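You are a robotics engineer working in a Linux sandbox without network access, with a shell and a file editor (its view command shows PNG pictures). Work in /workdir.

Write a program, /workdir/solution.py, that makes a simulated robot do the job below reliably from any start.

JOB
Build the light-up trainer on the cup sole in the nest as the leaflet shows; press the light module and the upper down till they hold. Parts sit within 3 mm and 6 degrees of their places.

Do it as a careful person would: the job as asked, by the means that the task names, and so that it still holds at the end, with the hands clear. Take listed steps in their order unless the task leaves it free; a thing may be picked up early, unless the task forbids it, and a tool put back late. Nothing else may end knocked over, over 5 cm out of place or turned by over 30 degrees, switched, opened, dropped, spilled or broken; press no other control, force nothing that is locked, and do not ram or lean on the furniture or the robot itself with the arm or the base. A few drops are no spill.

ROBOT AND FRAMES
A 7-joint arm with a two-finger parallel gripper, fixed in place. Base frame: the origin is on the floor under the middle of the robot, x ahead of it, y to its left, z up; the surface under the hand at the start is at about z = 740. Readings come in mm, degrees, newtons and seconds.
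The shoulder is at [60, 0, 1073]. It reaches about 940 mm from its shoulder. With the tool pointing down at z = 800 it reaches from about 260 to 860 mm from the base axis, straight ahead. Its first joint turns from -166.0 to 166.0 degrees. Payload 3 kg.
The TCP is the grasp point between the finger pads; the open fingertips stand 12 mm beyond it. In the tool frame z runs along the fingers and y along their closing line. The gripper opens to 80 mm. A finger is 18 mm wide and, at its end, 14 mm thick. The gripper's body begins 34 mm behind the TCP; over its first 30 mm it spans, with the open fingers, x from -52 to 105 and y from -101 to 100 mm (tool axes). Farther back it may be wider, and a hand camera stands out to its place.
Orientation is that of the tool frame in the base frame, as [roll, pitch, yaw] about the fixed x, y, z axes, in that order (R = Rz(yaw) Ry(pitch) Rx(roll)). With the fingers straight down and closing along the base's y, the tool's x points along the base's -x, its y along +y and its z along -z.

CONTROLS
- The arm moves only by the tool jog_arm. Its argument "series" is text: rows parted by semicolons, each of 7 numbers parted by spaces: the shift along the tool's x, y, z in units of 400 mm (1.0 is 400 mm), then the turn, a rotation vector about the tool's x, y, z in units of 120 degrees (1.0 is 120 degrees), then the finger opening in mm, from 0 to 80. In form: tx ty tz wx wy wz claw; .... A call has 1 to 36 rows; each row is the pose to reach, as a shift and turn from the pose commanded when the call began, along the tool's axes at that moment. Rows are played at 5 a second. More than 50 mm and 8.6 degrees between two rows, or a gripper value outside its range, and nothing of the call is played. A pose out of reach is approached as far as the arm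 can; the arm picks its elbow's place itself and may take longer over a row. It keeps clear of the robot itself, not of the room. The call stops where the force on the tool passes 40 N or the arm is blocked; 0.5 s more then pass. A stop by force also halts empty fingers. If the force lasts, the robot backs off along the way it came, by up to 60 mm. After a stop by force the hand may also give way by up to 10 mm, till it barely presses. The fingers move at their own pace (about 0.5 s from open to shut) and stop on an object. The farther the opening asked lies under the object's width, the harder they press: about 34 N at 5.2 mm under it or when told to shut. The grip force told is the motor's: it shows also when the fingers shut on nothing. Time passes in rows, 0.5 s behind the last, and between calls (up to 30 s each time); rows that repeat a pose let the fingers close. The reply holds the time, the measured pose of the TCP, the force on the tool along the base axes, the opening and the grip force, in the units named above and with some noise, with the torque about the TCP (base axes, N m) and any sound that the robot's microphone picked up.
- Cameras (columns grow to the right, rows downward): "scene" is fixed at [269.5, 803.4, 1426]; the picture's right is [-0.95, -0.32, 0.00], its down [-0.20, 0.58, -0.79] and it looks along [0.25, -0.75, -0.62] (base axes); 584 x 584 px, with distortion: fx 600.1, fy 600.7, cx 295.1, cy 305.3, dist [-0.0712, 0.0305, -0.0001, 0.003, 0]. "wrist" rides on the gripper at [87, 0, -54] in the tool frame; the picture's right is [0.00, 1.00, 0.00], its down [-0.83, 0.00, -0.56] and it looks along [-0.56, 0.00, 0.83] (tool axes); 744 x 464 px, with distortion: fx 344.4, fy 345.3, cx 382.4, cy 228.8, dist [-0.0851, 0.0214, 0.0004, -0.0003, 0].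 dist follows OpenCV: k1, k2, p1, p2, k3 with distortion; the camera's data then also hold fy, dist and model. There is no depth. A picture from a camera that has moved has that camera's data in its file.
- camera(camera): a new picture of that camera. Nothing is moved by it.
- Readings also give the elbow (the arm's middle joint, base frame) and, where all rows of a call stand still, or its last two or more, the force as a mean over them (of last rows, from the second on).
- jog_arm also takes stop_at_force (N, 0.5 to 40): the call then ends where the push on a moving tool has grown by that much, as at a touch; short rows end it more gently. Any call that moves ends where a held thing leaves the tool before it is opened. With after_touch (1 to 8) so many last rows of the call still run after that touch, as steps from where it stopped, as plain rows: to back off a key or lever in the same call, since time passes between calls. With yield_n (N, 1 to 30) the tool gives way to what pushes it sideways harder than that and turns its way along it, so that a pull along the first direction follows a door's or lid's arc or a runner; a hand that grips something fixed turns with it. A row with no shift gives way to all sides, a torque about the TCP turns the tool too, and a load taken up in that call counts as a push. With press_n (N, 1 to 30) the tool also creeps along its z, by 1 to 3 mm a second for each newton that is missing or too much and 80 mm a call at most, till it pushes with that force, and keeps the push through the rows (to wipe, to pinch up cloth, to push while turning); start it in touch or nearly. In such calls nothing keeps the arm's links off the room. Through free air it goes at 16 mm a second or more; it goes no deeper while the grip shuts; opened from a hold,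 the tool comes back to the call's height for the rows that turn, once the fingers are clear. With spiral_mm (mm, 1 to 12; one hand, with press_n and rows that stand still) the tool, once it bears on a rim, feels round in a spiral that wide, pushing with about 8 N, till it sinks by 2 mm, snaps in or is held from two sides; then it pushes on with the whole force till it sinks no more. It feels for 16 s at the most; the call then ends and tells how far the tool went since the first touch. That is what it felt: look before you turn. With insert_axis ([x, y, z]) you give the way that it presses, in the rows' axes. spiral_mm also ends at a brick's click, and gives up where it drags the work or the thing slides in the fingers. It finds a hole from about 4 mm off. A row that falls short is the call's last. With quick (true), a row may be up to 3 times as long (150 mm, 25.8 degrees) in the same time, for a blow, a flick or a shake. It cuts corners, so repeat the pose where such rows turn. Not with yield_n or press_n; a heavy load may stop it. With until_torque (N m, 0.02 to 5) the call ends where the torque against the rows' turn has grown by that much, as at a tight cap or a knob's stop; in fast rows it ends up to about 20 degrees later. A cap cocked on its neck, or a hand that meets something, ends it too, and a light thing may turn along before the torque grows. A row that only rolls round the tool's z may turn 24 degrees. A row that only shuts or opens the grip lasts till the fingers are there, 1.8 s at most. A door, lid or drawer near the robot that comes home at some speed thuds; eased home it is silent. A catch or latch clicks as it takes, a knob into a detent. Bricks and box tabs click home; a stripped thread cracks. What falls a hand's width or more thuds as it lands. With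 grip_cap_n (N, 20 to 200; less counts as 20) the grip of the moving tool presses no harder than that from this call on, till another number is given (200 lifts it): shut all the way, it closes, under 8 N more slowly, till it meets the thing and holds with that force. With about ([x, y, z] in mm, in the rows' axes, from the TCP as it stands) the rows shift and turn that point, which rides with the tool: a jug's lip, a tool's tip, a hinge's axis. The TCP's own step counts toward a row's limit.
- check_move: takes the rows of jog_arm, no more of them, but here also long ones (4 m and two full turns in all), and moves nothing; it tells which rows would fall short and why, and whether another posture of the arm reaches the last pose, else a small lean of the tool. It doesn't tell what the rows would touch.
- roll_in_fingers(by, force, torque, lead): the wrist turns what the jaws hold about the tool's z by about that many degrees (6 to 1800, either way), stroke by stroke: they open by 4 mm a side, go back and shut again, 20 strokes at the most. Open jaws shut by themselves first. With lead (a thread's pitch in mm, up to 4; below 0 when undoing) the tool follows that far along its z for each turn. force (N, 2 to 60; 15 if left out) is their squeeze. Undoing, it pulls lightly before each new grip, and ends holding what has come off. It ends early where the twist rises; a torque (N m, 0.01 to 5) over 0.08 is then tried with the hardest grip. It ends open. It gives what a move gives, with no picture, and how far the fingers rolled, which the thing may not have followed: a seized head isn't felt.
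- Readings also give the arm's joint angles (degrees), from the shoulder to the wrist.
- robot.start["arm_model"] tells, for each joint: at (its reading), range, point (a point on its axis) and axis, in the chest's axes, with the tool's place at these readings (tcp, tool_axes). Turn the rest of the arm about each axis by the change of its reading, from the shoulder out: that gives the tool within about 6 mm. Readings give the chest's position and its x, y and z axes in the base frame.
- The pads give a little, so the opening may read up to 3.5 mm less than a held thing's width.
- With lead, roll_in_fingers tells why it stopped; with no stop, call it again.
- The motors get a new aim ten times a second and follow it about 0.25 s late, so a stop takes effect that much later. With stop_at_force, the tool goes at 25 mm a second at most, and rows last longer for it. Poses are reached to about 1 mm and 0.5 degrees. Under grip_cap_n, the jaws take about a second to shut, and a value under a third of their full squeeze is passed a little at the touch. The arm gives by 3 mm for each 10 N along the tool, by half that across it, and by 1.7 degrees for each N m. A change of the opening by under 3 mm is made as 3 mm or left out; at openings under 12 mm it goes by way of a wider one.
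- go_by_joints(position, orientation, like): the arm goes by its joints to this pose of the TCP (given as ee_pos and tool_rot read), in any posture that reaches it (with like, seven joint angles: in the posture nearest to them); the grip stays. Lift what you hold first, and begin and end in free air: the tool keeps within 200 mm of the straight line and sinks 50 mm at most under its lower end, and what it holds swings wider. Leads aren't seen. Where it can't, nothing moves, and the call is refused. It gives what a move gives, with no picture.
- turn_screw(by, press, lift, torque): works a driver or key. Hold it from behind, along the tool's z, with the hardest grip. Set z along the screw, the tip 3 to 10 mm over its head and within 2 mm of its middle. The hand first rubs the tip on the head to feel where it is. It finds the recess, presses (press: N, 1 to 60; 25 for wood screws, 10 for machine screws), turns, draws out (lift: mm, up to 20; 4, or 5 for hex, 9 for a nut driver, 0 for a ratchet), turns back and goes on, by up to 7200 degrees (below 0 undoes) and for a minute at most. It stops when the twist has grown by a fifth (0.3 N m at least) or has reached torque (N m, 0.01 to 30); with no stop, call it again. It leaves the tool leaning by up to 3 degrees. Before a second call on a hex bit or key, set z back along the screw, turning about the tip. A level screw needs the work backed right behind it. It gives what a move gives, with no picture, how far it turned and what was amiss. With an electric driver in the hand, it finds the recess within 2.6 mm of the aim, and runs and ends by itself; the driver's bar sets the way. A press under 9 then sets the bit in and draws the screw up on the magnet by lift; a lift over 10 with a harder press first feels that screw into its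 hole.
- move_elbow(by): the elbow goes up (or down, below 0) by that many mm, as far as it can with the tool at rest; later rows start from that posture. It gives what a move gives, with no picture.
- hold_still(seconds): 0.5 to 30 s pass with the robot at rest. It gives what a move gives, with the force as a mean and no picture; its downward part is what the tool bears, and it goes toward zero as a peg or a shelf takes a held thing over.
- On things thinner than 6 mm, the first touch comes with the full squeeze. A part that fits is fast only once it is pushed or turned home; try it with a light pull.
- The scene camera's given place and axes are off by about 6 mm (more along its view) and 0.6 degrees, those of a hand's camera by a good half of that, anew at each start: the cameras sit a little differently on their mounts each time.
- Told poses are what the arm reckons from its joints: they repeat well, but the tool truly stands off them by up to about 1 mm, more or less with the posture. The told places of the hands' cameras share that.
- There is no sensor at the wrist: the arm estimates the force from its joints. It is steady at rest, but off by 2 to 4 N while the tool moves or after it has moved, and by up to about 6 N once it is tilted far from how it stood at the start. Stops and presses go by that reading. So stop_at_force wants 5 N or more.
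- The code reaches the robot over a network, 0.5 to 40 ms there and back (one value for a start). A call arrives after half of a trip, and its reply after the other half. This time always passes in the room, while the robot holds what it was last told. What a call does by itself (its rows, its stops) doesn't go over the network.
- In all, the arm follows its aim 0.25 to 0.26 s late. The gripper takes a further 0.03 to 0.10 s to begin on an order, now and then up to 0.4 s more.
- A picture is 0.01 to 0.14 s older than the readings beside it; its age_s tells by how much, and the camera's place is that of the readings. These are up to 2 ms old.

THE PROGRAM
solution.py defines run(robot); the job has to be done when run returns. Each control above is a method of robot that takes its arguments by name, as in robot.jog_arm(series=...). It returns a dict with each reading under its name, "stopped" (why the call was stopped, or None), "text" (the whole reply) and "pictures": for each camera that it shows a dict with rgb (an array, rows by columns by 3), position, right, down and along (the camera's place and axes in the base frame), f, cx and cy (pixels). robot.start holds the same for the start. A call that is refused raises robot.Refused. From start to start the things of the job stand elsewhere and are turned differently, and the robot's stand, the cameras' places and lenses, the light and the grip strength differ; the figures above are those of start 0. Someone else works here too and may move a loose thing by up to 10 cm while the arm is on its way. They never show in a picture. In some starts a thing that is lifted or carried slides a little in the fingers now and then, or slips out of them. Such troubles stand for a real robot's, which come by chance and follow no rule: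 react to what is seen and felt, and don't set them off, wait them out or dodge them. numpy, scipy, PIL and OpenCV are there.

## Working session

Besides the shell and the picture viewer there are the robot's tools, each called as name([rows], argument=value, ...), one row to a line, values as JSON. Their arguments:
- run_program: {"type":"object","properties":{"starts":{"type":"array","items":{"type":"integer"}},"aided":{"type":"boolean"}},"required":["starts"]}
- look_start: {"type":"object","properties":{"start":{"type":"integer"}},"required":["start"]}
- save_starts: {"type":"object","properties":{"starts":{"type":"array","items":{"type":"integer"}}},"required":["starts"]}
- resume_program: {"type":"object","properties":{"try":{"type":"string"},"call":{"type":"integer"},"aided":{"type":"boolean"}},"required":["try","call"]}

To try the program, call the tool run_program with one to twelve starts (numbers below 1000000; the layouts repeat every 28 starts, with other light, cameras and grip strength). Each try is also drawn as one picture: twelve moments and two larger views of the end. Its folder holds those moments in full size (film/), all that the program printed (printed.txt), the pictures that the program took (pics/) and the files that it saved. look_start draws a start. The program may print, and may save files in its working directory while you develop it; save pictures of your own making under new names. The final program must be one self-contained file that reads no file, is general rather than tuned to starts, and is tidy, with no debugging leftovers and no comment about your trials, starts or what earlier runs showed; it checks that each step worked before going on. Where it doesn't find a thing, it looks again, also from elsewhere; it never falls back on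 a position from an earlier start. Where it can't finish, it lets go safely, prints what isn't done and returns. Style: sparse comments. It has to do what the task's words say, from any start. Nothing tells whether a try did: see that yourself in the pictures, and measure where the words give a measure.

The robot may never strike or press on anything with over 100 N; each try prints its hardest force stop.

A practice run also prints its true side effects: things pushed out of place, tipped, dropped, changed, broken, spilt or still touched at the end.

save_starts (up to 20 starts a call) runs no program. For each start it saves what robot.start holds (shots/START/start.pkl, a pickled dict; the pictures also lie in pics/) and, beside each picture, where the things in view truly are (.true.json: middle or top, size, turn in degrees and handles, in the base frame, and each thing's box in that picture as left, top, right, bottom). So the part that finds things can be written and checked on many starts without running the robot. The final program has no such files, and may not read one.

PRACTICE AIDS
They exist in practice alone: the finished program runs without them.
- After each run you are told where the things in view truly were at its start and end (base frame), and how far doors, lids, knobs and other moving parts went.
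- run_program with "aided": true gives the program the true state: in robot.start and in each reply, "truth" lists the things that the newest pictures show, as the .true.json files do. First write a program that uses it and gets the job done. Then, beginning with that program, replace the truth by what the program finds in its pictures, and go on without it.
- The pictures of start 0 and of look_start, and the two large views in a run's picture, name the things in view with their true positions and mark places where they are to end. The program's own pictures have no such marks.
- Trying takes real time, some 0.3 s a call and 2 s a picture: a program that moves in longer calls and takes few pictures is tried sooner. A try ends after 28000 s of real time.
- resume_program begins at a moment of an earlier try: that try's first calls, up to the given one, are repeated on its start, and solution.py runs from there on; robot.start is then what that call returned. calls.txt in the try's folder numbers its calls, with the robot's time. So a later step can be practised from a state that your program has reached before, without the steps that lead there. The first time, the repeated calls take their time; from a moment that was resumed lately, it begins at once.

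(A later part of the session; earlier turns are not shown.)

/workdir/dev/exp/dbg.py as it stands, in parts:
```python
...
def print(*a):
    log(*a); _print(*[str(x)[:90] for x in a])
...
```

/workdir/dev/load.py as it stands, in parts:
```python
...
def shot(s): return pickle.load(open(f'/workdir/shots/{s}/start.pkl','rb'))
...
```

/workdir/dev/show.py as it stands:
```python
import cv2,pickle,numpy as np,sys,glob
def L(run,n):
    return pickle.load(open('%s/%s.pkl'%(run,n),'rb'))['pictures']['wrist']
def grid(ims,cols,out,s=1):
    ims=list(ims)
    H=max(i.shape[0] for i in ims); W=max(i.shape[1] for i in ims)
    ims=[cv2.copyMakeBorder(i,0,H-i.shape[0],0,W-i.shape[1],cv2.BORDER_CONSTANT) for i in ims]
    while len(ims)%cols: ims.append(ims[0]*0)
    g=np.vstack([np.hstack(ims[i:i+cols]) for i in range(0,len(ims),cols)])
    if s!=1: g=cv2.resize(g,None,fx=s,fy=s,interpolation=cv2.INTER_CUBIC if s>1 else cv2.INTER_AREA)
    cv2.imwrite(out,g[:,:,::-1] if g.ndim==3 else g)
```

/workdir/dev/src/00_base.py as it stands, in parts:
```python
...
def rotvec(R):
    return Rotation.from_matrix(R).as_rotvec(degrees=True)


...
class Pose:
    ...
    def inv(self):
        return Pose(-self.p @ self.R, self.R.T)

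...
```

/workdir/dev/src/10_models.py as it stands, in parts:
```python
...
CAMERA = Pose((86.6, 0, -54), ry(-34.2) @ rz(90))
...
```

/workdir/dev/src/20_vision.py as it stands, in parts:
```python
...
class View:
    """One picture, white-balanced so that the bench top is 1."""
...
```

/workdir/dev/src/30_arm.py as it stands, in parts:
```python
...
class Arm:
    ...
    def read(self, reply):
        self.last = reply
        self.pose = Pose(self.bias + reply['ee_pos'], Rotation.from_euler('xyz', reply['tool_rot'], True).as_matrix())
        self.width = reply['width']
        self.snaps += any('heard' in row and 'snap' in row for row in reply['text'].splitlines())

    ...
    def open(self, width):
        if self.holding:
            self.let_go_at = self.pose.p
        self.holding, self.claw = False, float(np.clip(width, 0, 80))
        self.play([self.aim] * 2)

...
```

```bash
cd /workdir/dev; cat src/60_job.py
```

```text
# ---------------------------------------------------------------- the job

class Missing(Mishap):
    """A part is nowhere to be seen."""


LOOKOUTS = [(x, y, 0) for x in (-410, -140, 130, 390) for y in (-200, 110)]
PECKS = [np.zeros(2), *disc(1.2, 6), np.zeros(2), *disc(2.2, 6) @ rz(30)[:2, :2]]


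class Job:
    def __init__(self, robot):
        self.robot, self.arm, self.rng = robot, Arm(robot), np.random.default_rng(1)
        self.bench = self.sole = None
        self.kind = self.grip = self.held = self.held_seen = None
        self.setbacks, self.pardoned = 0, False

    # Getting about

    def travel(self, goal):
        """Goes up, across and down to a pose, as low as is clear for the arm and what it holds."""
        arm, obstacles = self.arm, self.bench.obstacles()
        step = 28.0 if arm.holding else 40.0
        load = self.kind.solid.at(self.held) if arm.holding else None
        margin = 20 if load and self.kind is UPPER else 10

        def clear(pose):
            if load and clearance([load.at(pose)], obstacles, margin) < margin:
                return False
            return arm.room(pose, max(arm.claw, arm.width), obstacles, 10, 10, 3) > 0

        def drawn_in(pose):
            c = arm.polar(pose)
            return arm.unpolar(vec(c[0], 520, c[2], np.clip(c[3], -60, 150), 0, 0))

        low = min(arm.aim.p[2], goal.p[2])
        for detour, height in product((False, True), np.arange(low, max(low + 1, 1050), 20)):
            a, b = [pose + UP * max(0, height - pose.p[2]) for pose in (arm.aim, goal)]
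            stops = [a, drawn_in(a), drawn_in(b), b] if detour else [a, b]
            across = [pose for p, q in zip(stops, stops[1:]) for pose in arm.arc(p, q, step)]
            if all(map(clear, [a, *across[::-1]])):
                arm.go(line(arm.aim, a, step) + [a] + across + [b] + line(b, goal, 25))
                return arm.raise_elbow()
        raise Mishap('no clear way was found')

    def look_at(self, target, distance, leans=(18, 0, 32), yaws=range(0, 360, 30), away_from=None):
        """A picture with the target in its middle."""
        arm, obstacles = self.arm, self.bench.obstacles()
        for further, lean in product((0, 60, 130), leans):
            eyes = [pointing((0, 0, 0), yaw, lean) for yaw in yaws]
            poses = [e + (target - (e @ CAMERA)((0, 0, distance + further))) for e in eyes]
            for pose in sorted(poses, key=lambda p: arm.effort(p, arm.aim)):
                if away_from and pose.R[:, 0] @ away_from.R[:, 0] > 0.5:
                    continue
                if arm.room(pose, arm.claw, obstacles, 16, 16) > 0:
                    self.travel(pose)
                    return arm.look()
        raise Mishap('no place to look from')

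    # Finding things

    def find_nest(self):
        """Follows up likely places in the first pictures, then in pictures all round, from high above the bench."""
        arm = self.arm

        def look_out(bearing, radius):
            arm.go(arm.arc(arm.aim, arm.unpolar(vec(bearing, np.clip(radius, 330, 560), 1050, 0, 0, 0)), 40))
            return arm.look()

        def leads(views):
            found = [match_pockets(view, rough) for view in views for _, rough in nest_candidates(view)]
            return sorted([f for f in found if arm.polar(f[1])[1] < 850], key=lambda f: -f[0])

        first = [View(self.robot.start, camera) for camera in ('scene', 'wrist')]
        for bearing in (None, 0, 50, 100, -50, -100):
            for _, rough in leads(first if bearing is None else [look_out(bearing, 450)])[:2]:
                c = arm.polar(rough)
                view = look_out(c[0], c[1] - 120)
                score, sole = max([match_pockets(view, rough)] + leads([view]), key=lambda f: f[0])
                log('nest', score, sole)  #D
                if score > 0.45:
                    self.sole, self.bench = sole, Bench(sole, arm.shoulder)
                    return
        raise Mishap('the nest was not found')

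    def measure_nest(self):
        """Finds the sole's exact pose and the hand camera's offset."""
        arm, bearing = self.arm, self.arm.polar(self.sole)[0]
        views = [self.look_at(self.sole.p, distance, (lean, 12), bearing + yaw + vec(0, 20, -20))
                 for yaw, lean, distance in ((-90, 0, 220), (0, 0, 240), (45, 25, 250), (90, 0, 220), (180, 0, 220))]
        mount, sole, error = calibrate(views, self.sole)
        log('calibrated', mount, sole, error)  #D
        if error > 0.5:
            self.find_nest()
            raise Mishap('the pictures of the sole do not agree')
        arm.mount, self.sole, self.bench = mount, sole, Bench(sole, arm.shoulder)

    def survey(self, kind=None, near=None, shift=0):
        """Looks over the bench, all of it or till a part of this kind shows clearly."""
        places = [self.bench.frame(p) + shift * vec(1, 0.6, 0) for p in LOOKOUTS]
        while places:
            near = self.arm.aim.p if near is None or kind is None else near
            places.sort(key=lambda p: -np.linalg.norm(p - near))
            try:
                view = self.look_at(places.pop(), 340, (12, 0, 28), away_from=self.arm.aim if shift else None)
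            except Mishap:
                continue
            if any(part.kind is kind and part.score > 0.7 for part in self.bench.update(view)):
                break
        log('survey', [(p.kind.name, p.middle.round().tolist(), round(p.pose.tilt), round(p.score, 2)) for p in self.bench.loose])  #D

    def examine(self, part):
        """The part as a close look shows it, or None where it isn't there."""
        kind, views = part.kind, []
        for leans in ((20, 32, 0), (32, 20, 0)):
            view = self.look_at(part.middle, 190 if kind.small else 270, leans,
                                away_from=views[0].tool if views else None)
            views.append(view)
            found = self.bench.update(view, KINDS if kind.small else [kind], 400)
            found = [p for p in found if p.kind is kind and p.score > 0.68]
            found.sort(key=lambda p: np.linalg.norm(p.middle - part.middle))
            log('examine', kind.name, [(p.pose, round(p.score, 2)) for p in found])  #D
            if found and np.linalg.norm(found[0].middle - part.middle) < 40:
                if kind is UPPER and not found[0].upright:
                    with suppress(Mishap):
                        views.append(self.look_at(part.middle, 270, (5, 20, 32), away_from=view.tool))
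                    self.bench.loose.remove(found[0])
                    found[0] = Part(kind, fit(views[-2:], kind, found[0].pose, np.eye(6), (12, 8, 5, 3, 3), 5)[0])
                    self.bench.loose.append(found[0])
                    log('  refined', found[0].pose)  #D
                return found[0]
            if part not in self.bench.loose and not any(p.kind is kind for p in self.bench.loose):
                break
        self.bench.loose = [p for p in self.bench.loose
                            if p.kind is not kind or np.linalg.norm(p.middle - part.middle) > 20]
        return None

    def search(self, kind, place):
        """A part that lies anyhow near a place, as pictures from three sides show it, or None."""
        arm, target, views = self.arm, vec(*place[:2], self.sole.p[2]), []
        arm.claw = 0.0
        if not kind.small:
            arm.move(arm.aim + UP * np.clip(940 - arm.aim.p[2], 0, 200))
        for yaw in sorted((-75, 45, 165), key=lambda a: abs(a - arm.polar(arm.aim)[3])):
            yaws = heading(target - arm.shoulder) + yaw + vec(0, 25, -25)
            with suppress(Mishap):
                views.append(self.look_at(target, 210 if kind.small else 360, (17, 27, 5), yaws))
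        part = find_stray([self.bench.unblocked(view, kind, False) for view in views], kind, self.bench.within)
        log('search', kind.name, part and (self.sole.inv @ part.pose, self.sole.inv(part.middle), part.on_bench), truth(self))  #D
        return part

    def locate(self, kind):
        near, shifts = self.arm.aim.p, [0, None, 70, -70]
        for _ in range(14):
            known = [part for part in self.bench.loose if part.kind is kind]
            if known:
                near = max(known, key=lambda p: min(p.score, 0.8) - np.linalg.norm(p.middle - self.arm.aim.p) / 3000)
                part, near = self.examine(near), near.middle
                if part:
                    return part
            elif shifts:
                shift = shifts.pop(0)
                if shift is None:
                    self.retrieve(self.search(kind, self.sole.p))
                else:
                    self.survey(kind, near, shift)
        raise Missing('no %s was found' % kind.name)

    # Handling

    def opening(self, part, tool, grip):
        """The finger opening with which this pose can be reached round a part, and the room that it leaves."""
        obstacles = self.bench.obstacles(part)
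        for extra, least in ((16, 2.9), (11, 2), (6, 2) if part.on_bench else (5, 0.3))[:2 if part.kind is UPPER else 3]:
            width = min(grip.width + extra, 80)
            room = self.arm.room(tool, width, obstacles, 6, least)
            if room > 0 and all(self.arm.room(back(tool, d), width, obstacles, 2, min(least, 2)) > 0 for d in (15, 45)):
                return width, room + extra / 4
        return 0, 0

    def grasp(self, part, pose, grip, opening, rise=25):
        """Takes a part, which stands at this pose, after a last look at it."""
        arm, kind = self.arm, part.kind
        level = ON_LEVEL[:3 if kind.period or not part.upright else 2]
        arm.claw = opening
        self.travel(back(pose @ grip.pose, 45))
        view = self.bench.unblocked(arm.look(), kind, part.on_bench)
        right, shown = filled(view, kind, pose)
        seen, share = fit([view], kind, pose, level, (6, 3, 2))
        log('last look', kind.name, pose.inv @ seen, np.round([right, shown, share], 2), 'opening', round(opening, 1))  #D
        if shown > 0.3 and right < (0.7 if kind.small else 0.5) and right + share < 1.1:
            raise Mishap('the %s is not where it was seen' % kind.name)
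        if shown > 0.6 and share > 0.6 and kind.small and part.on_bench:
            pose = seen
        tool = pose @ grip.pose
        arm.move(back(tool, 20 if part.on_bench else 30))
        if arm.touch(back(tool, 1), 8, 3):
            arm.move(back(tool, 45))
            raise Mishap('the fingers met something beside the %s' % kind.name)
        arm.settle(tool, 0.4 if kind.small and part.on_bench else 0.8)
        self.kind, self.grip, self.held = kind, grip, grip.pose.inv + arm.pose.inv(tool.p) * (1, 0, 1)
        if not arm.grip(grip.width, grip.doubt):
            log('missed', arm.width, grip.width)  #D
            arm.open(opening)
            arm.move(back(tool, 45))
            raise Mishap('the fingers missed the %s' % kind.name)
        self.bench.loose.remove(part)
        self.held_seen, arm.snaps = self.in_hand(arm.look()), 0
        log('gripped', arm.width, 'held', self.held @ grip.pose, 'seen', self.held_seen[0] @ grip.pose, round(self.held_seen[1], 2), 'N', arm.last['gripper_force'])  #D
        arm.move(arm.aim + rise * UP, 8)

    def in_hand(self, view):
        """The held part's pose in the tool's frame, free to sink and to swing between the pads; and how well it fits."""
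        squash = 1 if self.kind is UPPER else min(1, (self.arm.width + 0.7) / self.grip.width)
        pose, (_, y, z) = view.tool @ Pose(R=np.diag([1, squash, 1])) @ self.held, view.tool.R.T
        swing = np.r_[np.radians(np.cross(y, pose.p - view.tool(0.7 * TIP))), y]
        free = vec(np.r_[z, 0, 0, 0], swing * (0.2 if self.kind.small else 1))
        pose, share = fit([view], self.kind, pose, free, (11 if self.kind.small else 24, 9, 5, 3, 2), 3)
        return Pose(R=np.diag([1, 1 / squash, 1])) @ view.tool.inv @ pose, share

    def landing(self, grip, kind, attitude, spots, obstacles):
        """The tool pose at which a part in this attitude can be set down on open bench, or None."""
        arm, tool = self.arm, Pose(R=attitude) @ grip.pose
        low = min((kind.points @ attitude.T)[:, 2].min(), min(f.low[2] for f in fingers(tool, 0)) - 1.5)
        if min(piece.at(tool).low[2] for piece in HAND) - low < 5:
            return None
        rest = Pose(-low * UP, attitude)
        for spot in spots[:40:3]:
            poses = [resting(kind, rest, yaw, kind.middle, spot) for yaw in range(0, 360, 30)]
            for pose in sorted(poses, key=lambda p: arm.effort(p @ grip.pose, arm.aim)):
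                tool = pose @ grip.pose
                if clearance([kind.solid.at(pose + 4 * UP)], obstacles[1:], 15) >= 15 and all(
                        arm.room(p, grip.width + 16, obstacles, 2, 2, 12) > 0 for p in (tool, back(tool, 50))):
                    return tool
        return None

    def set_down(self, landing):
        arm, kind = self.arm, self.kind
        self.travel(landing + 30 * UP)
        arm.move(landing + (5 if kind.small else 12) * UP, 10)
        arm.touch(landing - (8 if kind is UPPER else 0.5) * UP, 6, 2)
        self.leave()

    def leave(self):
        """Lets go of a part that is down on the bench."""
        arm, kind, pose = self.arm, self.kind, self.arm.pose @ self.held
        arm.open(self.grip.width + 8)
        arm.open(self.grip.width + 16)
        arm.move(back(arm.aim, 50), 12)
        rest = max(kind.rests, key=lambda r: r.R[2] @ pose.R[2])
        self.bench.loose.append(Part(kind, resting(kind, rest, pose.yaw, kind.middle, pose(kind.middle))))
        arm.let_go_at = None

    def shift(self, part):
        """Puts a part onto open bench, upright if that can be done in one go."""
        obstacles = self.bench.obstacles(part)
        spots = self.bench.spots(part.kind, part.middle, obstacles)
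        if part.upright and part.on_bench:
            spots = [spot for spot in spots if np.linalg.norm(spot - part.middle) > 45]
        chance = 12 * self.setbacks
        for grip, attitude, _ in sorted(ways_to_move(part), key=lambda m: m[2] + chance * self.rng.random()):
            opening = self.opening(part, part.pose @ grip.pose, grip)[0]
            landing = opening and self.landing(grip, part.kind, attitude, spots, obstacles)
            if landing:
                log('shift', part.kind.name, self.arm.polar(part.pose @ grip.pose).round(), self.arm.polar(landing).round())  #D
                self.grasp(part, part.pose, grip, opening)
                return self.set_down(landing)
        if part.kind is UPPER and part.on_bench and not part.upright:
            return self.slide(part)
        raise Mishap('the %s cannot be taken where it lies' % part.kind.name)

    def slide(self, part):
        """Draws the upper over the bench by its vamp, since it would swing if it were lifted there."""
        arm, grips = self.arm, vamp_grips(part)
        grips = [grip for grip in grips if self.opening(part, part.pose @ grip.pose, grip)[0]]
        for grip in grips[2 * self.setbacks % max(len(grips), 1):][:24:3]:
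            tool = part.pose @ grip.pose
            way = self.way_over_bench(part, tool + 5 * UP)
            if way:
                log('slide', grip.pose, [arm.polar(w).round()[[0, 1, 3]].tolist() for w in way])  #D
                self.grasp(part, part.pose, grip, self.opening(part, tool, grip)[0], 5)
                try:
                    return arm.go([pose for a, b in zip(way, way[1:]) for pose in line(a, b, 12, 4)] + [way[-1] - 5 * UP])
                finally:
                    self.leave()
        raise Mishap('the upper cannot be reached')

    def way_over_bench(self, part, tool):
        """Tool poses that take the upper round what stands in its way, till it lies free with its cone in easy reach."""
        arm, obstacles = self.arm, self.bench.obstacles(part)
        load, cone = part.solid.at(tool.inv), tool.inv(part.pose(UPPER.patches[0].middle))
        least = min(clearance([part.solid], obstacles[1:]) - 2, 12)
        queue, seen = [(0, [(0, 0, 0)])], set()
        while queue and len(seen) < 1500:
            cost, way = heappop(queue)
            if way[-1] in seen:
                continue
            seen.add(way[-1])
            poses = [tool.moved(vec(*node) * (20, 20, 8) @ ON_LEVEL) for node in way]
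            room = clearance([load.at(poses[-1])], obstacles[1:], 50)
            if room < least or not self.bench.within(poses[-1].p) or arm.room(poses[-1], 70, obstacles, 2, 2, 4) < 0:
                continue
            left = max(np.linalg.norm((poses[-1](cone) - arm.shoulder)[:2]) - 720, 0) + 50 - room
            if left < 1 and len(way) > 1:
                return poses
            for step in product((-1, 0, 1), repeat=3):
                heappush(queue, (left + 6 * len(way) + np.linalg.norm(step), way + [tuple(np.add(way[-1], step))]))
        return None

    def retrieve(self, part):
        """Sees to it that a stray part lies on the bench."""
        if part:
            self.bench.loose.append(part)
            if not part.on_bench:
                self.arm.let_go_at = part.middle
                self.shift(part)
        self.arm.let_go_at = None

    def recover(self, seat):
        """After a mishap, brings the part in question back to the bench; true if it sits in its seat already."""
        arm, kind = self.arm, self.kind
        self.bench.loose = [part for part in self.bench.loose if part.on_bench]
        if arm.holding:
            self.put_down()
        if arm.let_go_at is None:
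            return False
        part = self.search(kind, arm.let_go_at)
        if arm.snaps and kind in (MODULE, UPPER):
            return True
        if part and part.sits_at(seat) and not self.pardoned:
            self.pardoned = True
            return True
        self.retrieve(part)
        return False

    def put_down(self):
        arm, obstacles = self.arm, self.bench.obstacles()
        arm.move(arm.aim + UP * np.clip(self.sole.p[2] + 45 - self.kind.solid.at(arm.aim @ self.held).low[2], 0, 50), 8)
        spots = self.bench.spots(self.kind, arm.aim.p, obstacles)
        for attitude in (np.eye(3), (arm.aim @ self.held).R)[::-1 if self.kind.small else 1]:
            landing = self.landing(self.grip, self.kind, attitude, spots, obstacles)
            if landing:
                return self.set_down(landing @ self.grip.pose.inv @ self.held.inv)
        raise Mishap('there is no place to put the %s down' % self.kind.name)

    def take(self, kind, grips, seat):
        """Picks up a part by one of the grips that suit its seat, moving it first where none of them can be had."""
        arm = self.arm
        grips = [grip for grip in grips if arm.posture(seat @ grip.pose, 12)] or grips
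        for _ in range(5):
            part, options = self.locate(kind), []
            for grip, spin in product(grips, range(0, 360, kind.period or 15)) if part.upright else ():
                pose = part.pose @ flat(0, 0, 0, spin)
                opening, room = self.opening(part, pose @ grip.pose, grip)
                if opening:
                    turning = arm.effort(pose @ grip.pose, arm.aim) + arm.effort(pose @ grip.pose, seat @ grip.pose)
                    options.append((room - turning / 200 + self.setbacks * self.rng.random(), pose, grip, opening))
            if options:
                return self.grasp(part, *max(options, key=lambda o: o[0])[1:])
            self.shift(part)
        raise Mishap('the %s cannot be brought into a good place' % kind.name)

    def bring(self, seat, above, empty=()):
        """Carries the held part over its seat; gives the tool pose at which it is seated, allowing for any slide."""
        self.travel(self.sole @ (seat + above) @ self.held.inv)
        view = self.arm.look()
        (before, fitted_before), (now, fitted) = self.held_seen, self.in_hand(view)
        if empty:
            solids = [(view.tool @ now)(self.kind.points)] + [part.solid.points for part in self.bench.fitted]
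            self.sole = track_sole(view.without(solids), self.sole, empty)
        slide = now @ before.inv
        sunk, swung = slide(0.7 * TIP)[2] - 0.7 * TIP[2], rotvec(slide.R)[1]
        log('hover', self.kind.name, 'slide', slide(0.7 * TIP) - 0.7 * TIP, round(swung, 1), round(fitted, 2), self.arm.width, self.arm.last['gripper_force'])  #D
        if fitted > 0.5 * fitted_before > 0.1:
            if abs(swung) > 10:
                raise Mishap('the %s has turned in the fingers' % self.kind.name)
            if self.kind.small:
                self.held += UP * np.clip(sunk - 0.5, 0, BITE - 1)
            elif sunk > 1.5 or abs(swung) > 1.5:
                self.held = slide @ self.held
        return self.sole @ seat @ self.held.inv

    def lower(self, goal, start, deep_enough, way_out=0.0):
        """Lowers the held part from `start` over its seat, feeling round while it stands on an edge."""
        arm = self.arm
        for n, peck in enumerate(PECKS):
            shift = self.sole.R @ np.r_[peck, 0]
            arm.settle(goal + shift + start * UP)
            arm.touch(arm.aim - (start + 2) * UP)
            height = arm.pose.p[2] - goal.p[2]
            log('lower', peck.round(1), self.sole.R.T @ (arm.pose.p - goal.p), 'tip', self.sole.inv(arm.pose(TIP))[2].round(2))  #D
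            if height < deep_enough + (0.9 if n > 6 else 0):
                return
            arm.move(arm.aim + max(start - height, 1) * UP, 3)
        arm.move(goal + way_out + (start + 4) * UP, 4)
        raise Mishap('the %s does not go in' % self.kind.name)

    def feel(self, top):
        """Touches down with shut fingers on a point of the sole's frame; gives how far above it they stop."""
        arm = self.arm
        arm.open(0)
        if arm.width > 3:
            arm.holding = True
            raise Mishap('the %s is still between the fingers' % self.kind.name)
        tools = [self.sole @ pointing(top + TIP, yaw) for yaw in (90, -90)]
        if top[0] < -80:
            tools = [tool @ flat(0, 0, 0, 90) for tool in tools]
        tool = min(tools, key=lambda t: arm.effort(t, arm.aim) + (0 if arm.posture(t) else 999))
        if arm.aim.gap(tool + 20 * UP)[0] > 30 or arm.aim.gap(tool)[1] > 25:
            self.travel(tool + 30 * UP)
        arm.move(tool + 12 * UP, 8)
        arm.touch(tool - 3 * UP, 7, 2)
        log('felt', top, round(arm.pose.p[2] - tool.p[2], 2))  #D
        return arm.pose.p[2] - tool.p[2]

    def press_home(self):
        """Pushes on, harder and harder, till the catch has been heard."""
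        for force in (12, 22, 30, 30):
            self.arm.press(force)
            log('press', force, self.sole.inv(self.arm.pose(TIP)), self.arm.snaps)  #D
            if self.arm.snaps and force > 12:
                return True
        return False

    # The leaflet's steps

    def check(self, kind, seat, felt_right, distance):
        """Accepts a part as fitted if it felt right and a picture shows it in its seat."""
        self.arm.move(self.arm.aim + 40 * UP, 10)
        self.bench.fitted.append(Part(kind, seat))
        try:
            view = self.look_at(self.sole((0, 0, 8)), distance, (26, 34, 18), self.sole.yaw + vec(90, -90))
        finally:
            part = self.bench.fitted.pop()
        pose, share = fit([view], kind, seat, ON_LEVEL[:3 if kind.period else 2], (6, 4, 2))
        right = filled(view, kind, pose)[0]
        log('sits', kind.name, seat.inv @ pose, round(share, 2), round(right, 2), truth(self))  #D
        seen_right = Part(kind, pose).sits_at(seat) and share > 0.4 and right > 0.7
        if not (felt_right and (seen_right or kind in (MODULE, UPPER))):
            raise Mishap('the %s does not sit right' % kind.name)
        self.bench.fitted.append(part)
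        self.arm.let_go_at = None

    def fit_part(self, pocket):
        arm, kind, seat = self.arm, pocket.kind, self.sole @ pocket.seat
        if not self.recover(seat):
            self.take(kind, pocket_grips(pocket), seat)
            # At the heel the fingers only fit between the walls when they come from the toe's side.
            inward = 10 if pocket.off[0] else 0
            goal = self.bring(pocket.seat, vec(inward, 0, 42), POCKETS[POCKETS.index(pocket):])
            aside = self.sole.R[:, 0] * inward
            arm.move(goal + aside + 28 * UP, 10)
            if arm.touch(goal + aside + 12 * UP, 8, 4):
                raise Mishap('something lies in the way of the %s' % kind.name)
            self.lower(goal, POCKET_DEPTH + 1.5, 4.5, aside)
            arm.open(self.grip.width + (3.5 if inward else 2))
            if inward:
                arm.move(arm.aim + 2 * aside, 4)
                if arm.width < self.grip.width + 2:
                    arm.move(arm.aim + aside, 4)
            arm.move(arm.aim + 18 * UP, 5)
        height = self.feel(pocket.seat((*np.clip(pocket.off, -3, 3), HEIGHT)))
        self.check(kind, self.sole @ pocket.seat, height < 3.5 and self.press_home() if kind is MODULE else abs(height) < 1.8, 185)

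    def fit_midsole(self):
        arm, seat = self.arm, self.sole @ MIDSOLE_SEAT
        if not self.recover(seat):
            self.take(MIDSOLE, waist_grips(), seat)
            self.lower(self.bring(MIDSOLE_SEAT, 36 * UP), 16, 3)
            arm.open(self.grip.width + 2.5)
            arm.move(arm.aim + 25 * UP, 5)
        toe = self.feel(UPPER_SEAT((65, 0, 0)))
        arm.move(arm.aim + 20 * UP)
        self.check(MIDSOLE, seat, max(toe, self.feel(UPPER_SEAT((-70, 0, 0)))) < 2, 220)

    def fit_upper(self):
        arm, seat = self.arm, self.sole @ UPPER_SEAT
        if not self.recover(seat):
            self.take(UPPER, cone_grips(), seat)
            self.lower(self.bring(UPPER_SEAT, 32 * UP), 9, 3.5)
            arm.open(78)
            arm.move(arm.aim + 35 * UP, 8)
        self.check(UPPER, seat, self.feel(UPPER_SEAT((-50, 0, UPPER_HEIGHT))) < 4.5 and self.press_home(), 320)

    def steps(self):
        yield 'finding the nest', self.find_nest
        yield 'measuring the sole', self.measure_nest
        yield 'looking over the bench', self.survey
        for pocket in POCKETS:
            yield 'fitting the ' + pocket.kind.name, partial(self.fit_part, pocket)
        yield 'fitting the midsole', self.fit_midsole
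        yield 'fitting the upper', self.fit_upper

    def attempt(self, step):
        self.pardoned = False
        for self.setbacks in range(9):
            try:
                step()
                return True
            except (Mishap, self.robot.Refused) as trouble:
                print('Trouble:', trouble)
                log('  at', self.sole and self.sole.inv @ self.arm.pose, self.arm.width, self.arm.last['stopped'], truth(self))  #D
                if isinstance(trouble, Missing):
                    break
        return False

    def stand_clear(self):
        """Lets go of what is still held, on the bench or else on what lies beneath, and lifts the hand."""
        arm = self.arm
        with suppress(Mishap, self.robot.Refused):
            if arm.holding:
                self.put_down()
        with suppress(Mishap, self.robot.Refused):
            if arm.holding:
                arm.touch(arm.aim + UP * (TABLE + 15 - arm.aim.p[2]), 8, 4)
                arm.open(self.grip.width + 12)
            arm.move(arm.aim + UP * np.clip(980 - arm.aim.p[2], 0, 250))


def run(robot):
    job = Job(robot)
    steps = list(job.steps())
    try:
        while steps and job.attempt(steps[0][1]):
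            steps.pop(0)
    finally:
        job.stand_clear()
        print('Not done: ' + ', '.join(name for name, _ in steps) if steps else 'The trainer is built.')
```

```bash
cd /workdir; cat dev/load.py dev/exp/dbg.py dev/mk.sh dev/v.py dev/layouts.py; cat dev/t23.py; ls runs/031_start16; cat runs/031_start16/log.txt | cut -c1-260 | head -60
```

```text
import glob,sys,json,pickle,time
sys.path.insert(0,'/workdir/dev')
for _f in sorted(glob.glob('/workdir/dev/src/*.py')): exec(compile(open(_f).read(),_f,'exec'))
from show import grid
np.set_printoptions(suppress=True,precision=2,linewidth=200)
def rep(run,n): return pickle.load(open(glob.glob('/workdir/runs/%s/%s.pkl'%('%03d_*'%run if isinstance(run,int) else '%03d_start%s'%tuple(map(int,run.split(':'))),n))[0],'rb'))
def shot(s): return pickle.load(open(f'/workdir/shots/{s}/start.pkl','rb'))
def truth(s):
    T={}
    for c in('scene','wrist'):
        for t in json.load(open(f'/workdir/shots/{s}/pics/000_{c}.true.json'))['things']: T[(t['name'],tuple(t['centre']))]=t
    return list(T.values())
CAM=Pose((87,0,-54),Rotation.from_matrix(vec((0,1,0),(-.8272,0,-.562),(-.562,0,.8272)).T).as_matrix())
_rep=rep
def rep(run,n,w=80):
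    r=_rep(run,n)
    if 'ee_pos' not in r:
        p=r['pictures']['wrist']; T=Pose(p['position'],Rotation.from_matrix(vec(p['right'],p['down'],p['along']).T).as_matrix())@CAM.inv
        r.update(ee_pos=T.p,tool_rot=Rotation.from_matrix(T.R).as_euler('xyz',True),width=w)
    return r
M0=Pose((1.73,1.19,1.64),turn([-0.16,0.2,-0.28]))
def log(*a): pass
def V(run,n):
    r=_rep(run,n if isinstance(n,str) else 'p%d'%n); return View(r,'wrist',Pose(*r['mount']))
def TR(run,n): return _rep(run,'p%d'%n).get('truth')
def draw(v,kind,pose,col=(255,255,0),im=None):
    im=v.pic['rgb'].copy() if im is None else im
    for p in kind.patches:
        if p.shows(pose,v.eye):
            uv=v.project(pose(p.points)); cv2.polylines(im,[np.int32(uv[hull(uv)]*16)],True,col,1,cv2.LINE_AA,4)
    return im


import pickle, time as _time
np.set_printoptions(suppress=True, precision=2, linewidth=250, legacy='1.25')
_S = {'n': 0, 'arm': None, 'truth': None, 'calls': 0}
def log(*a):
    with open('log.txt', 'a') as f: _print('%5.0f p%d' % (_S['arm'].last['clock'], _S['n']), *a, file=f)
_print = print
def print(*a):
    log(*a); _print(*[str(x)[:90] for x in a])
def truth(job):
    if not _S['truth'] or not job.sole: return ''
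    return [(t['name'][:5], *job.sole.inv(t['centre']).round().astype(int).tolist(), int(wrap(t['yaw'] - job.sole.yaw)), t['tilt']) for t in _S['truth'] if np.linalg.norm(job.sole.inv(t['centre'])[:2] / (150, 75)) < 1 and (t['name'] == 'cup sole' or job.kind and t['name'] == job.kind.name)]
_init = Arm.__init__
def _new_init(self, robot):
    class Spy:
        start, Refused = robot.start, robot.Refused
        def __getattr__(s, k): return getattr(robot, k)
        def camera(s, **k):
            r = robot.camera(**k); _S['n'] += 1; _S['truth'] = r.get('truth')
            pickle.dump({**self.last, **r, 'mount': (self.mount.p, self.mount.R)}, open('p%d.pkl' % _S['n'], 'wb')); return r
    _S['arm'] = self
    _init(self, Spy())
Arm.__init__ = _new_init
#!/bin/bash
# usage: mk.sh final | mk.sh [extra files]
cd /workdir
if [ "$1" = final ]; then cat dev/src/*.py | grep -v '#D$' > solution.py; else cat dev/src/*.py dev/exp/dbg.py "$@" > solution.py; fi
python -m py_compile solution.py && wc -l solution.py
exec(open('/workdir/dev/load.py').read())
run=sys.argv[1] if ':' in sys.argv[1] else int(sys.argv[1]); names=sys.argv[2].split(','); cols=int(sys.argv[3]) if len(sys.argv)>3 else 2
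crop=eval(sys.argv[4]) if len(sys.argv)>4 else (0,744,0,464); s=float(sys.argv[5]) if len(sys.argv)>5 else 1
ims=[]
for n in names:
    r=_rep(run,n); im=list(r['pictures'].values())[0]['rgb'][crop[2]:crop[3],crop[0]:crop[1]].copy()
    im=cv2.resize(im,None,fx=s,fy=s,interpolation=cv2.INTER_CUBIC if s>1 else cv2.INTER_AREA)
    cv2.putText(im,n,(4,14),0,0.5,(255,0,0)); ims.append(im)
grid(ims,cols,'dev/a.png')
exec(open('/workdir/dev/load.py').read())
from types import SimpleNamespace as NS
import os
NESTS=pickle.load(open('/workdir/dev/nests.pkl','rb')) if 0 else None
def layout(s):
    """Offline job for a layout, from the truth."""
    st=shot(s); T=truth(s)
    j=Job(NS(start=st)); so=[t for t in T if t['name']=='cup sole']
    if so: sole=flat(*so[0]['centre'][:2],761.5,so[0]['yaw'])@Pose((-0.65,-1.23,0))
    else:
        sole=max([match_pockets(v,r) for v in [View(st,c) for c in ('scene','wrist')] for _,r in nest_candidates(v)],key=lambda f:f[0])[1]
    j.sole=sole; j.bench=Bench(sole,j.arm.shoulder)
    for t in T:
        k=[k for k in KINDS if k.name==t['name']]
        if not k: continue
        k=k[0]
        if k is UPPER:
            v=View(st,'scene'); c=[]
            for rest in k.rests[1:]:
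                p=flat(0,0,TABLE,t['yaw'])@rest; p=p+(vec(*t['centre'])-p((0.6,1.2,58)))*(1,1,0); c.append((filled(v,k,p)[0],p))
            pose=max(c,key=lambda c:c[0])[1]
        else: pose=flat(*t['centre'][:2],TABLE,t['yaw'])
        j.bench.loose.append(Part(k,pose))
    j.arm.aim=j.arm.unpolar(vec(j.arm.polar(sole)[0],550,900,0,0,0))
    return j
def plan_shift(j,part):
    obstacles=j.bench.obstacles(part); spots=j.bench.spots(part.kind,part.middle,obstacles); n=0
    for grip,att,c in sorted(ways_to_move(part),key=lambda m:m[2]):
        o=j.opening(part,part.pose@grip.pose,grip)[0]; n+=bool(o)
        l=o and j.landing(grip,part.kind,att,spots,obstacles)
        if l: return round(c),j.arm.polar(part.pose@grip.pose).round().tolist(),j.arm.polar(l).round().tolist()
    return None,n
exec(open('/workdir/dev/layouts.py').read())
ims=[]
for s in (1,2,3,5,6,8,14,16,19,21,23,24):
    j=layout(s); j.bench.loose=[p for p in j.bench.loose if p.kind is UPPER]; u=j.bench.loose[0]; F=j.bench.frame.inv
    t=time.time(); grips=[g for g in vamp_grips(u) if j.opening(u,u.pose@g.pose,g)[0]]; way=None
    for n,g in enumerate(grips[:24:3]):
        way=j.way_over_bench(u,u.pose@g.pose+5*UP)
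        if way: break
    print(s,len(grips),n,g.pose,way and len(way),round(time.time()-t,1),end=' ')
    im=np.full((380,500,3),255,np.uint8); px=lambda P:np.int32(F(P)[:,:2]*(0.45,-0.45)+(300,190))
    def poly(P,c): uv=px(P); cv2.polylines(im,[uv[hull(uv)]],True,c,1,cv2.LINE_AA)
    for so in j.bench.nest+[j.bench.cup]: poly(so.points,(0,0,0))
    poly(j.bench.frame(LEAFLET.points),(150,150,0))
    for w in way or []: poly((w@g.pose.inv)(UPPER.points),(200,150,200))
    poly(u.solid.points,(200,0,200))
    if way:
        u2=Part(UPPER,way[-1]@g.pose.inv-5*UP); j.bench.loose=[u2]; poly(u2.solid.points,(0,160,0)); print(plan_shift(j,u2))
    else: print()
    cv2.putText(im,str(s),(4,14),0,0.5,(255,0,0)); ims.append(im)
grid(ims,3,'dev/a.png')
calls.txt
film
film.png
log.txt
p1.pkl
p10.pkl
p11.pkl
p12.pkl
p13.pkl
p14.pkl
p15.pkl
p16.pkl
p17.pkl
p18.pkl
p19.pkl
p2.pkl
p20.pkl
p21.pkl
p22.pkl
p23.pkl
p24.pkl
p25.pkl
p26.pkl
p27.pkl
p28.pkl
p29.pkl
p3.pkl
p30.pkl
p31.pkl
p32.pkl
p4.pkl
p5.pkl
p6.pkl
p7.pkl
p8.pkl
p9.pkl
pics
printed.txt
solution.py
    4 p1 nest 0.66040975 (467.8 466.5 761.6 | 0.0 0.0 -46.0)
   24 p6 calibrated (-4.1 -1.3 -15.1 | -0.1 0.4 0.2) (468.4 464.1 761.1 | 0.0 0.0 -45.1) 0.1138684949179147
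   53 p14 survey [('heel pod', [610.0, 439.0, 748.0], 0, 0.97), ('light module', [704.0, 384.0, 748.0], 0, 0.96), ('arch support', [643.0, 306.0, 748.0], 0, 0.93), ('forefoot pod', [545.0, 145.0, 748.0], 0, 0.96), ('toe pad', [745.0, 96.0, 748.0], 0, 0.92), ('
   58 p15 examine heel pod [((611.6 439.1 740.0 | 0.0 0.0 -8.9), 0.97), ((594.9 361.1 740.0 | 0.0 0.0 -4.1), 0.97)]
   62 p16 last look heel pod (-0.9 -0.2 0.0 | 0.0 0.0 0.0) [1.   1.   0.88] opening 36.0
   74 p16 missed 11.2 20.0
   76 p16 Trouble: the fingers missed the heel pod
   76 p16   at (119.7 90.7 47.7 | 180.0 -0.1 -98.8) 36.0 None [('cup s', 0, 2, 5, 0, 0)]
   78 p17 examine heel pod [((611.5 438.9 740.0 | 0.0 0.0 7.6), 0.97), ((594.8 361.0 740.0 | 0.0 0.0 10.1), 0.94), ((624.1 238.0 740.0 | 0.0 0.0 37.5), 0.95)]
   80 p18 last look heel pod (-0.7 -0.0 0.0 | 0.0 0.0 0.0) [1.   1.   0.95] opening 36.0
   90 p18 missed 11.2 20.0
   92 p18 Trouble: the fingers missed the heel pod
   92 p18   at (119.8 91.4 47.9 | -180.0 0.1 -97.0) 36.0 None [('cup s', 0, 2, 5, 0, 0)]
   94 p19 examine heel pod [((611.4 439.1 740.0 | 0.0 0.0 28.6), 0.97), ((594.7 361.2 740.0 | 0.0 0.0 -10.7), 0.95), ((623.9 238.3 740.0 | 0.0 0.0 38.6), 0.96)]
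   97 p20 last look heel pod (-0.9 -0.1 0.0 | 0.0 0.0 0.0) [1.   1.   0.88] opening 36.0
  104 p20 missed 11.2 20.0
  106 p20 Trouble: the fingers missed the heel pod
  106 p20   at (120.5 90.9 47.9 | -179.8 0.1 -106.4) 36.0 None [('cup s', 0, 2, 5, 0, 0)]
  108 p21 examine heel pod [((611.4 438.9 740.0 | 0.0 0.0 16.8), 0.97), ((594.8 360.9 740.0 | 0.0 0.0 -33.3), 0.95), ((624.0 238.0 740.0 | 0.0 0.0 38.4), 0.96)]
  111 p22 last look heel pod (-0.4 -0.0 0.0 | 0.0 0.0 0.0) [1.   1.   0.89] opening 36.0
  118 p22 missed 11.2 20.0
  120 p22 Trouble: the fingers missed the heel pod
  120 p22   at (118.5 91.1 47.7 | 180.0 -0.1 -87.9) 36.0 None [('cup s', 0, 2, 5, 0, 0)]
  123 p23 examine heel pod [((611.6 439.0 740.0 | 0.0 0.0 -9.7), 0.97), ((595.0 361.1 740.0 | 0.0 0.0 -8.3), 0.97)]
  130 p24 last look heel pod (-0.4 0.4 0.0 | 0.0 0.0 0.0) [1.   0.85 1.  ] opening 36.0
  137 p24 missed 11.2 20.0
  140 p24 Trouble: the fingers missed the heel pod
  140 p24   at (120.1 90.5 46.0 | -180.0 -0.2 80.4) 36.0 None [('cup s', 0, 2, 5, 0, 0)]
  142 p25 examine heel pod [((611.0 438.8 740.0 | 0.0 0.0 -0.6), 0.98), ((594.5 360.9 740.0 | 0.0 0.0 48.6), 0.93), ((624.2 237.2 740.0 | 0.0 0.0 13.1), 0.95)]
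  144 p26 last look heel pod (-0.0 -0.0 0.0 | 0.0 0.0 0.0) [1.   0.84 1.  ] opening 36.0
  154 p26 missed 11.2 20.0
  156 p26 Trouble: the fingers missed the heel pod
  156 p26   at (118.5 90.8 46.1 | 180.0 -0.2 89.4) 36.0 None [('cup s', 0, 2, 5, 0, 0)]
  158 p27 examine heel pod [((610.9 439.2 740.0 | 0.0 0.0 -0.0), 0.97), ((594.3 361.2 740.0 | 0.0 0.0 35.8), 0.95), ((624.2 237.6 740.0 | 0.0 0.0 13.1), 0.95)]
  161 p28 last look heel pod (0.2 -0.4 0.0 | 0.0 0.0 0.0) [1.   0.85 1.  ] opening 36.0
  168 p28 missed 11.2 20.0
  170 p28 Trouble: the fingers missed the heel pod
  170 p28   at (121.0 91.0 47.0 | -179.7 -0.1 75.2) 36.0 None [('cup s', 0, 2, 5, 0, 0)]
  172 p29 examine heel pod [((611.2 439.0 740.0 | 0.0 0.0 -1.1), 0.97), ((594.5 361.1 740.0 | 0.0 0.0 46.9), 0.94), ((624.3 237.5 740.0 | 0.0 0.0 42.3), 0.96)]
  175 p30 last look heel pod (-0.0 -0.1 0.0 | 0.0 0.0 0.0) [1.   0.85 1.  ] opening 36.0
  182 p30 missed 11.2 20.0
  184 p30 Trouble: the fingers missed the heel pod
  184 p30   at (121.6 90.6 46.3 | -179.9 -0.3 74.2) 36.0 None [('cup s', 0, 2, 5, 0, 0)]
  187 p31 examine heel pod [((610.9 439.0 740.0 | 0.0 0.0 -0.1), 0.97), ((594.3 361.1 740.0 | 0.0 0.0 35.2), 0.95), ((623.9 237.5 740.0 | 0.0 0.0 42.2), 0.95)]
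  194 p32 last look heel pod (-0.4 -0.6 0.0 | 0.0 0.0 0.0) [1.  1.  0.9] opening 36.0
  200 p32 missed 11.2 20.0
  202 p32 Trouble: the fingers missed the heel pod
  202 p32   at (119.9 90.5 47.3 | 180.0 0.2 -89.8) 36.0 None [('cup s', 0, 2, 5, 0, 0)]
  204 p32 Not done: fitting the heel pod, fitting the heel pod, fitting the heel pod, fitting the light bar, fitting the light bar, fitting the light module, fitting the arch support, fitting the forefoot pod, fitting the forefoot pod, fitting the toe pad, fit
```

```bash
cd /workdir; cat > dev/t26.py <<'E'
exec(open('/workdir/dev/load.py').read())
for s in range(28):
    st=shot(s); v=View(st); T=Pose(st['ee_pos'],Rotation.from_euler('xyz',st['tool_rot'],True).as_matrix())
    c=T.inv@v.told
    print(s,c.p,rotvec(CAMERA.R.T@c.R),v.focal,v.shape,st['width'])
E
python dev/t26.py; grep -h calibrated runs/0[23]*/log.txt | cut -c1-140 | sort -u | head -60; sed -n 1,60p runs/031_start16/calls.txt | cut -c1-200 | tail -30
```

```text
0 [ 87.    0.2 -54.1] [0.01 0.05 0.01] [344.4 345.3] (464, 744) 80.0
1 [ 86.5    0.05 -53.7 ] [-0.1  -0.01 -0.03] [344.4 345.3] (464, 744) 79.9
2 [ 86.4   0.2 -53.8] [0.03 0.01 0.  ] [344.4 345.3] (464, 744) 79.9
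3 [ 86.5   0.1 -53.8] [-0.01  0.03 -0.06] [344.4 345.3] (464, 744) 79.9
4 [ 86.2  -0.1 -54.2] [-0.04 -0.01  0.  ] [344.4 345.3] (464, 744) 80.1
5 [ 86.6   0.2 -54.1] [ 0.03  0.12 -0.04] [344.4 345.3] (464, 744) 80.1
6 [ 86.8   -0.55 -54.  ] [-0.08 -0.09  0.04] [344.4 345.3] (464, 744) 79.9
7 [ 86.9   0.  -54.2] [-0.03 -0.04  0.05] [344.4 345.3] (464, 744) 80.1
8 [ 86.4  -0.4 -54. ] [0.05 0.01 0.01] [344.4 345.3] (464, 744) 80.0
9 [ 86.9   0.2 -53.9] [ 0.04  0.02 -0.02] [344.4 345.3] (464, 744) 80.1
10 [ 86.7   -0.35 -53.9 ] [-0.   -0.02 -0.06] [344.4 345.3] (464, 744) 79.9
11 [ 86.9   0.2 -53.6] [ 0.03 -0.02  0.01] [344.4 345.3] (464, 744) 80.1
12 [ 86.3   -0.25 -54.1 ] [-0.01  0.08 -0.08] [344.4 345.3] (464, 744) 79.9
13 [ 86.1  -0.1 -53.9] [-0.03 -0.02  0.02] [344.4 345.3] (464, 744) 79.9
14 [ 86.    -0.24 -53.6 ] [-0.02  0.05 -0.02] [344.4 345.3] (464, 744) 80.0
15 [ 86.8   -0.46 -54.05] [-0.1   0.03 -0.03] [344.4 345.3] (464, 744) 79.9
16 [ 82.58  -0.08 -48.16] [-0.01  0.14 -0.02] [344.4 345.3] (464, 744) 80.0
17 [ 86.5  -0.1 -53.9] [-0.01  0.02  0.09] [344.4 345.3] (464, 744) 80.0
18 [ 87.01   0.1  -53.85] [ 0.09  0.04 -0.07] [344.4 345.3] (464, 744) 80.1
19 [ 86.3   -0.05 -53.8 ] [ 0.01 -0.02  0.07] [344.4 345.3] (464, 744) 80.0
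20 [ 86.3    0.15 -53.8 ] [ 0.03  0.06 -0.04] [344.4 345.3] (464, 744) 80.0
21 [ 86.69   0.3  -53.5 ] [ 0.03 -0.09  0.06] [344.4 345.3] (464, 744) 80.0
22 [ 87.    0.2 -54. ] [-0.02  0.07 -0.06] [344.4 345.3] (464, 744) 79.9
23 [ 86.4   0.5 -53.9] [-0.04  0.03  0.01] [344.4 345.3] (464, 744) 80.0
24 [ 86.9  -0.5 -53.8] [-0.03  0.03 -0.06] [344.4 345.3] (464, 744) 80.2
25 [ 87.01  -0.01 -53.8 ] [-0.03 -0.01 -0.08] [344.4 345.3] (464, 744) 79.9
26 [ 86.4   0.2 -53.9] [-0.04  0.03  0.02] [344.4 345.3] (464, 744) 80.1
27 [ 86.29   0.09 -53.85] [-0.06  0.01  0.01] [344.4 345.3] (464, 744) 80.1
   22 p6 calibrated (-0.6 -2.2 3.0 | -0.3 -0.5 0.2) (709.8 97.1 761.2 | 0.0 0.0 -90.5) 0.17989677004159593
   22 p6 calibrated (0.4 -2.9 -2.7 | 0.1 -0.1 -0.4) (610.2 47.0 761.1 | 0.0 0.0 -89.8) 0.11556868706396238
   22 p6 calibrated (0.6 -3.0 -2.8 | 0.1 -0.1 -0.2) (610.2 47.0 761.2 | 0.0 0.0 -90.0) 0.07900812829365839
   23 p6 calibrated (-0.5 -2.1 -1.2 | 0.3 -0.2 0.5) (539.7 393.6 760.6 | 0.0 0.0 -45.4) 0.17585266522224277
   23 p6 calibrated (-1.2 -0.1 -8.5 | 0.3 0.1 0.2) (468.5 465.3 761.2 | 0.0 0.0 -44.9) 0.07674063617520874
   23 p6 calibrated (-1.3 -0.1 -8.5 | 0.2 0.1 0.2) (468.5 465.3 761.1 | 0.0 0.0 -44.9) 0.07981196097135453
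   23 p6 calibrated (-3.0 0.6 0.1 | 0.1 -0.4 0.9) (610.0 97.2 761.1 | 0.0 0.0 -90.8) 0.12248760826861471
   23 p6 calibrated (-4.9 0.6 9.0 | -0.1 0.0 0.1) (362.0 570.3 761.5 | 0.0 0.0 -44.9) 0.17103208381638033
   24 p6 calibrated (-4.1 -1.3 -15.1 | -0.1 0.4 0.2) (468.4 464.1 761.1 | 0.0 0.0 -45.1) 0.1138684949179147
   24 p6 calibrated (-4.4 -2.4 5.3 | -0.1 0.1 -0.3) (327.0 606.0 760.9 | 0.0 0.0 -44.8) 0.23478722442698452
   24 p6 calibrated (2.0 2.6 -3.0 | -0.4 -0.2 0.3) (433.7 500.5 760.8 | 0.0 0.0 -45.2) 0.10820765448941794
   24 p6 calibrated (2.4 2.5 -3.1 | -0.5 -0.3 0.5) (433.7 500.6 760.9 | 0.0 0.0 -45.4) 0.12862255286685975
   24 p6 calibrated (4.8 2.5 -1.3 | -0.1 -0.4 0.4) (396.5 535.0 760.9 | 0.0 0.0 -45.9) 0.21617243661245755
31 53.1 s camera
32 58.0 s jog_arm
33 58.0 s camera
34 61.9 s jog_arm
35 61.9 s camera
36 63.1 s jog_arm
37 65.2 s jog_arm
38 66.1 s jog_arm
39 67.2 s jog_arm
40 68.3 s jog_arm
41 69.4 s jog_arm
42 70.5 s jog_arm
43 71.6 s jog_arm
44 72.7 s jog_arm
45 73.7 s jog_arm
46 74.8 s jog_arm
47 75.9 s jog_arm
48 78.0 s jog_arm
49 78.0 s camera
50 80.5 s jog_arm
51 80.5 s camera
52 81.6 s jog_arm
53 83.7 s jog_arm
54 84.6 s jog_arm
55 85.7 s jog_arm
56 86.8 s jog_arm
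57 88.0 s jog_arm
58 89.1 s jog_arm
59 90.0 s jog_arm
60 91.1 s jog_arm
```

```bash
cd /workdir; python dev/v.py 31:16 p15,p16,p2,p3 2
```

```text
(no output)
```

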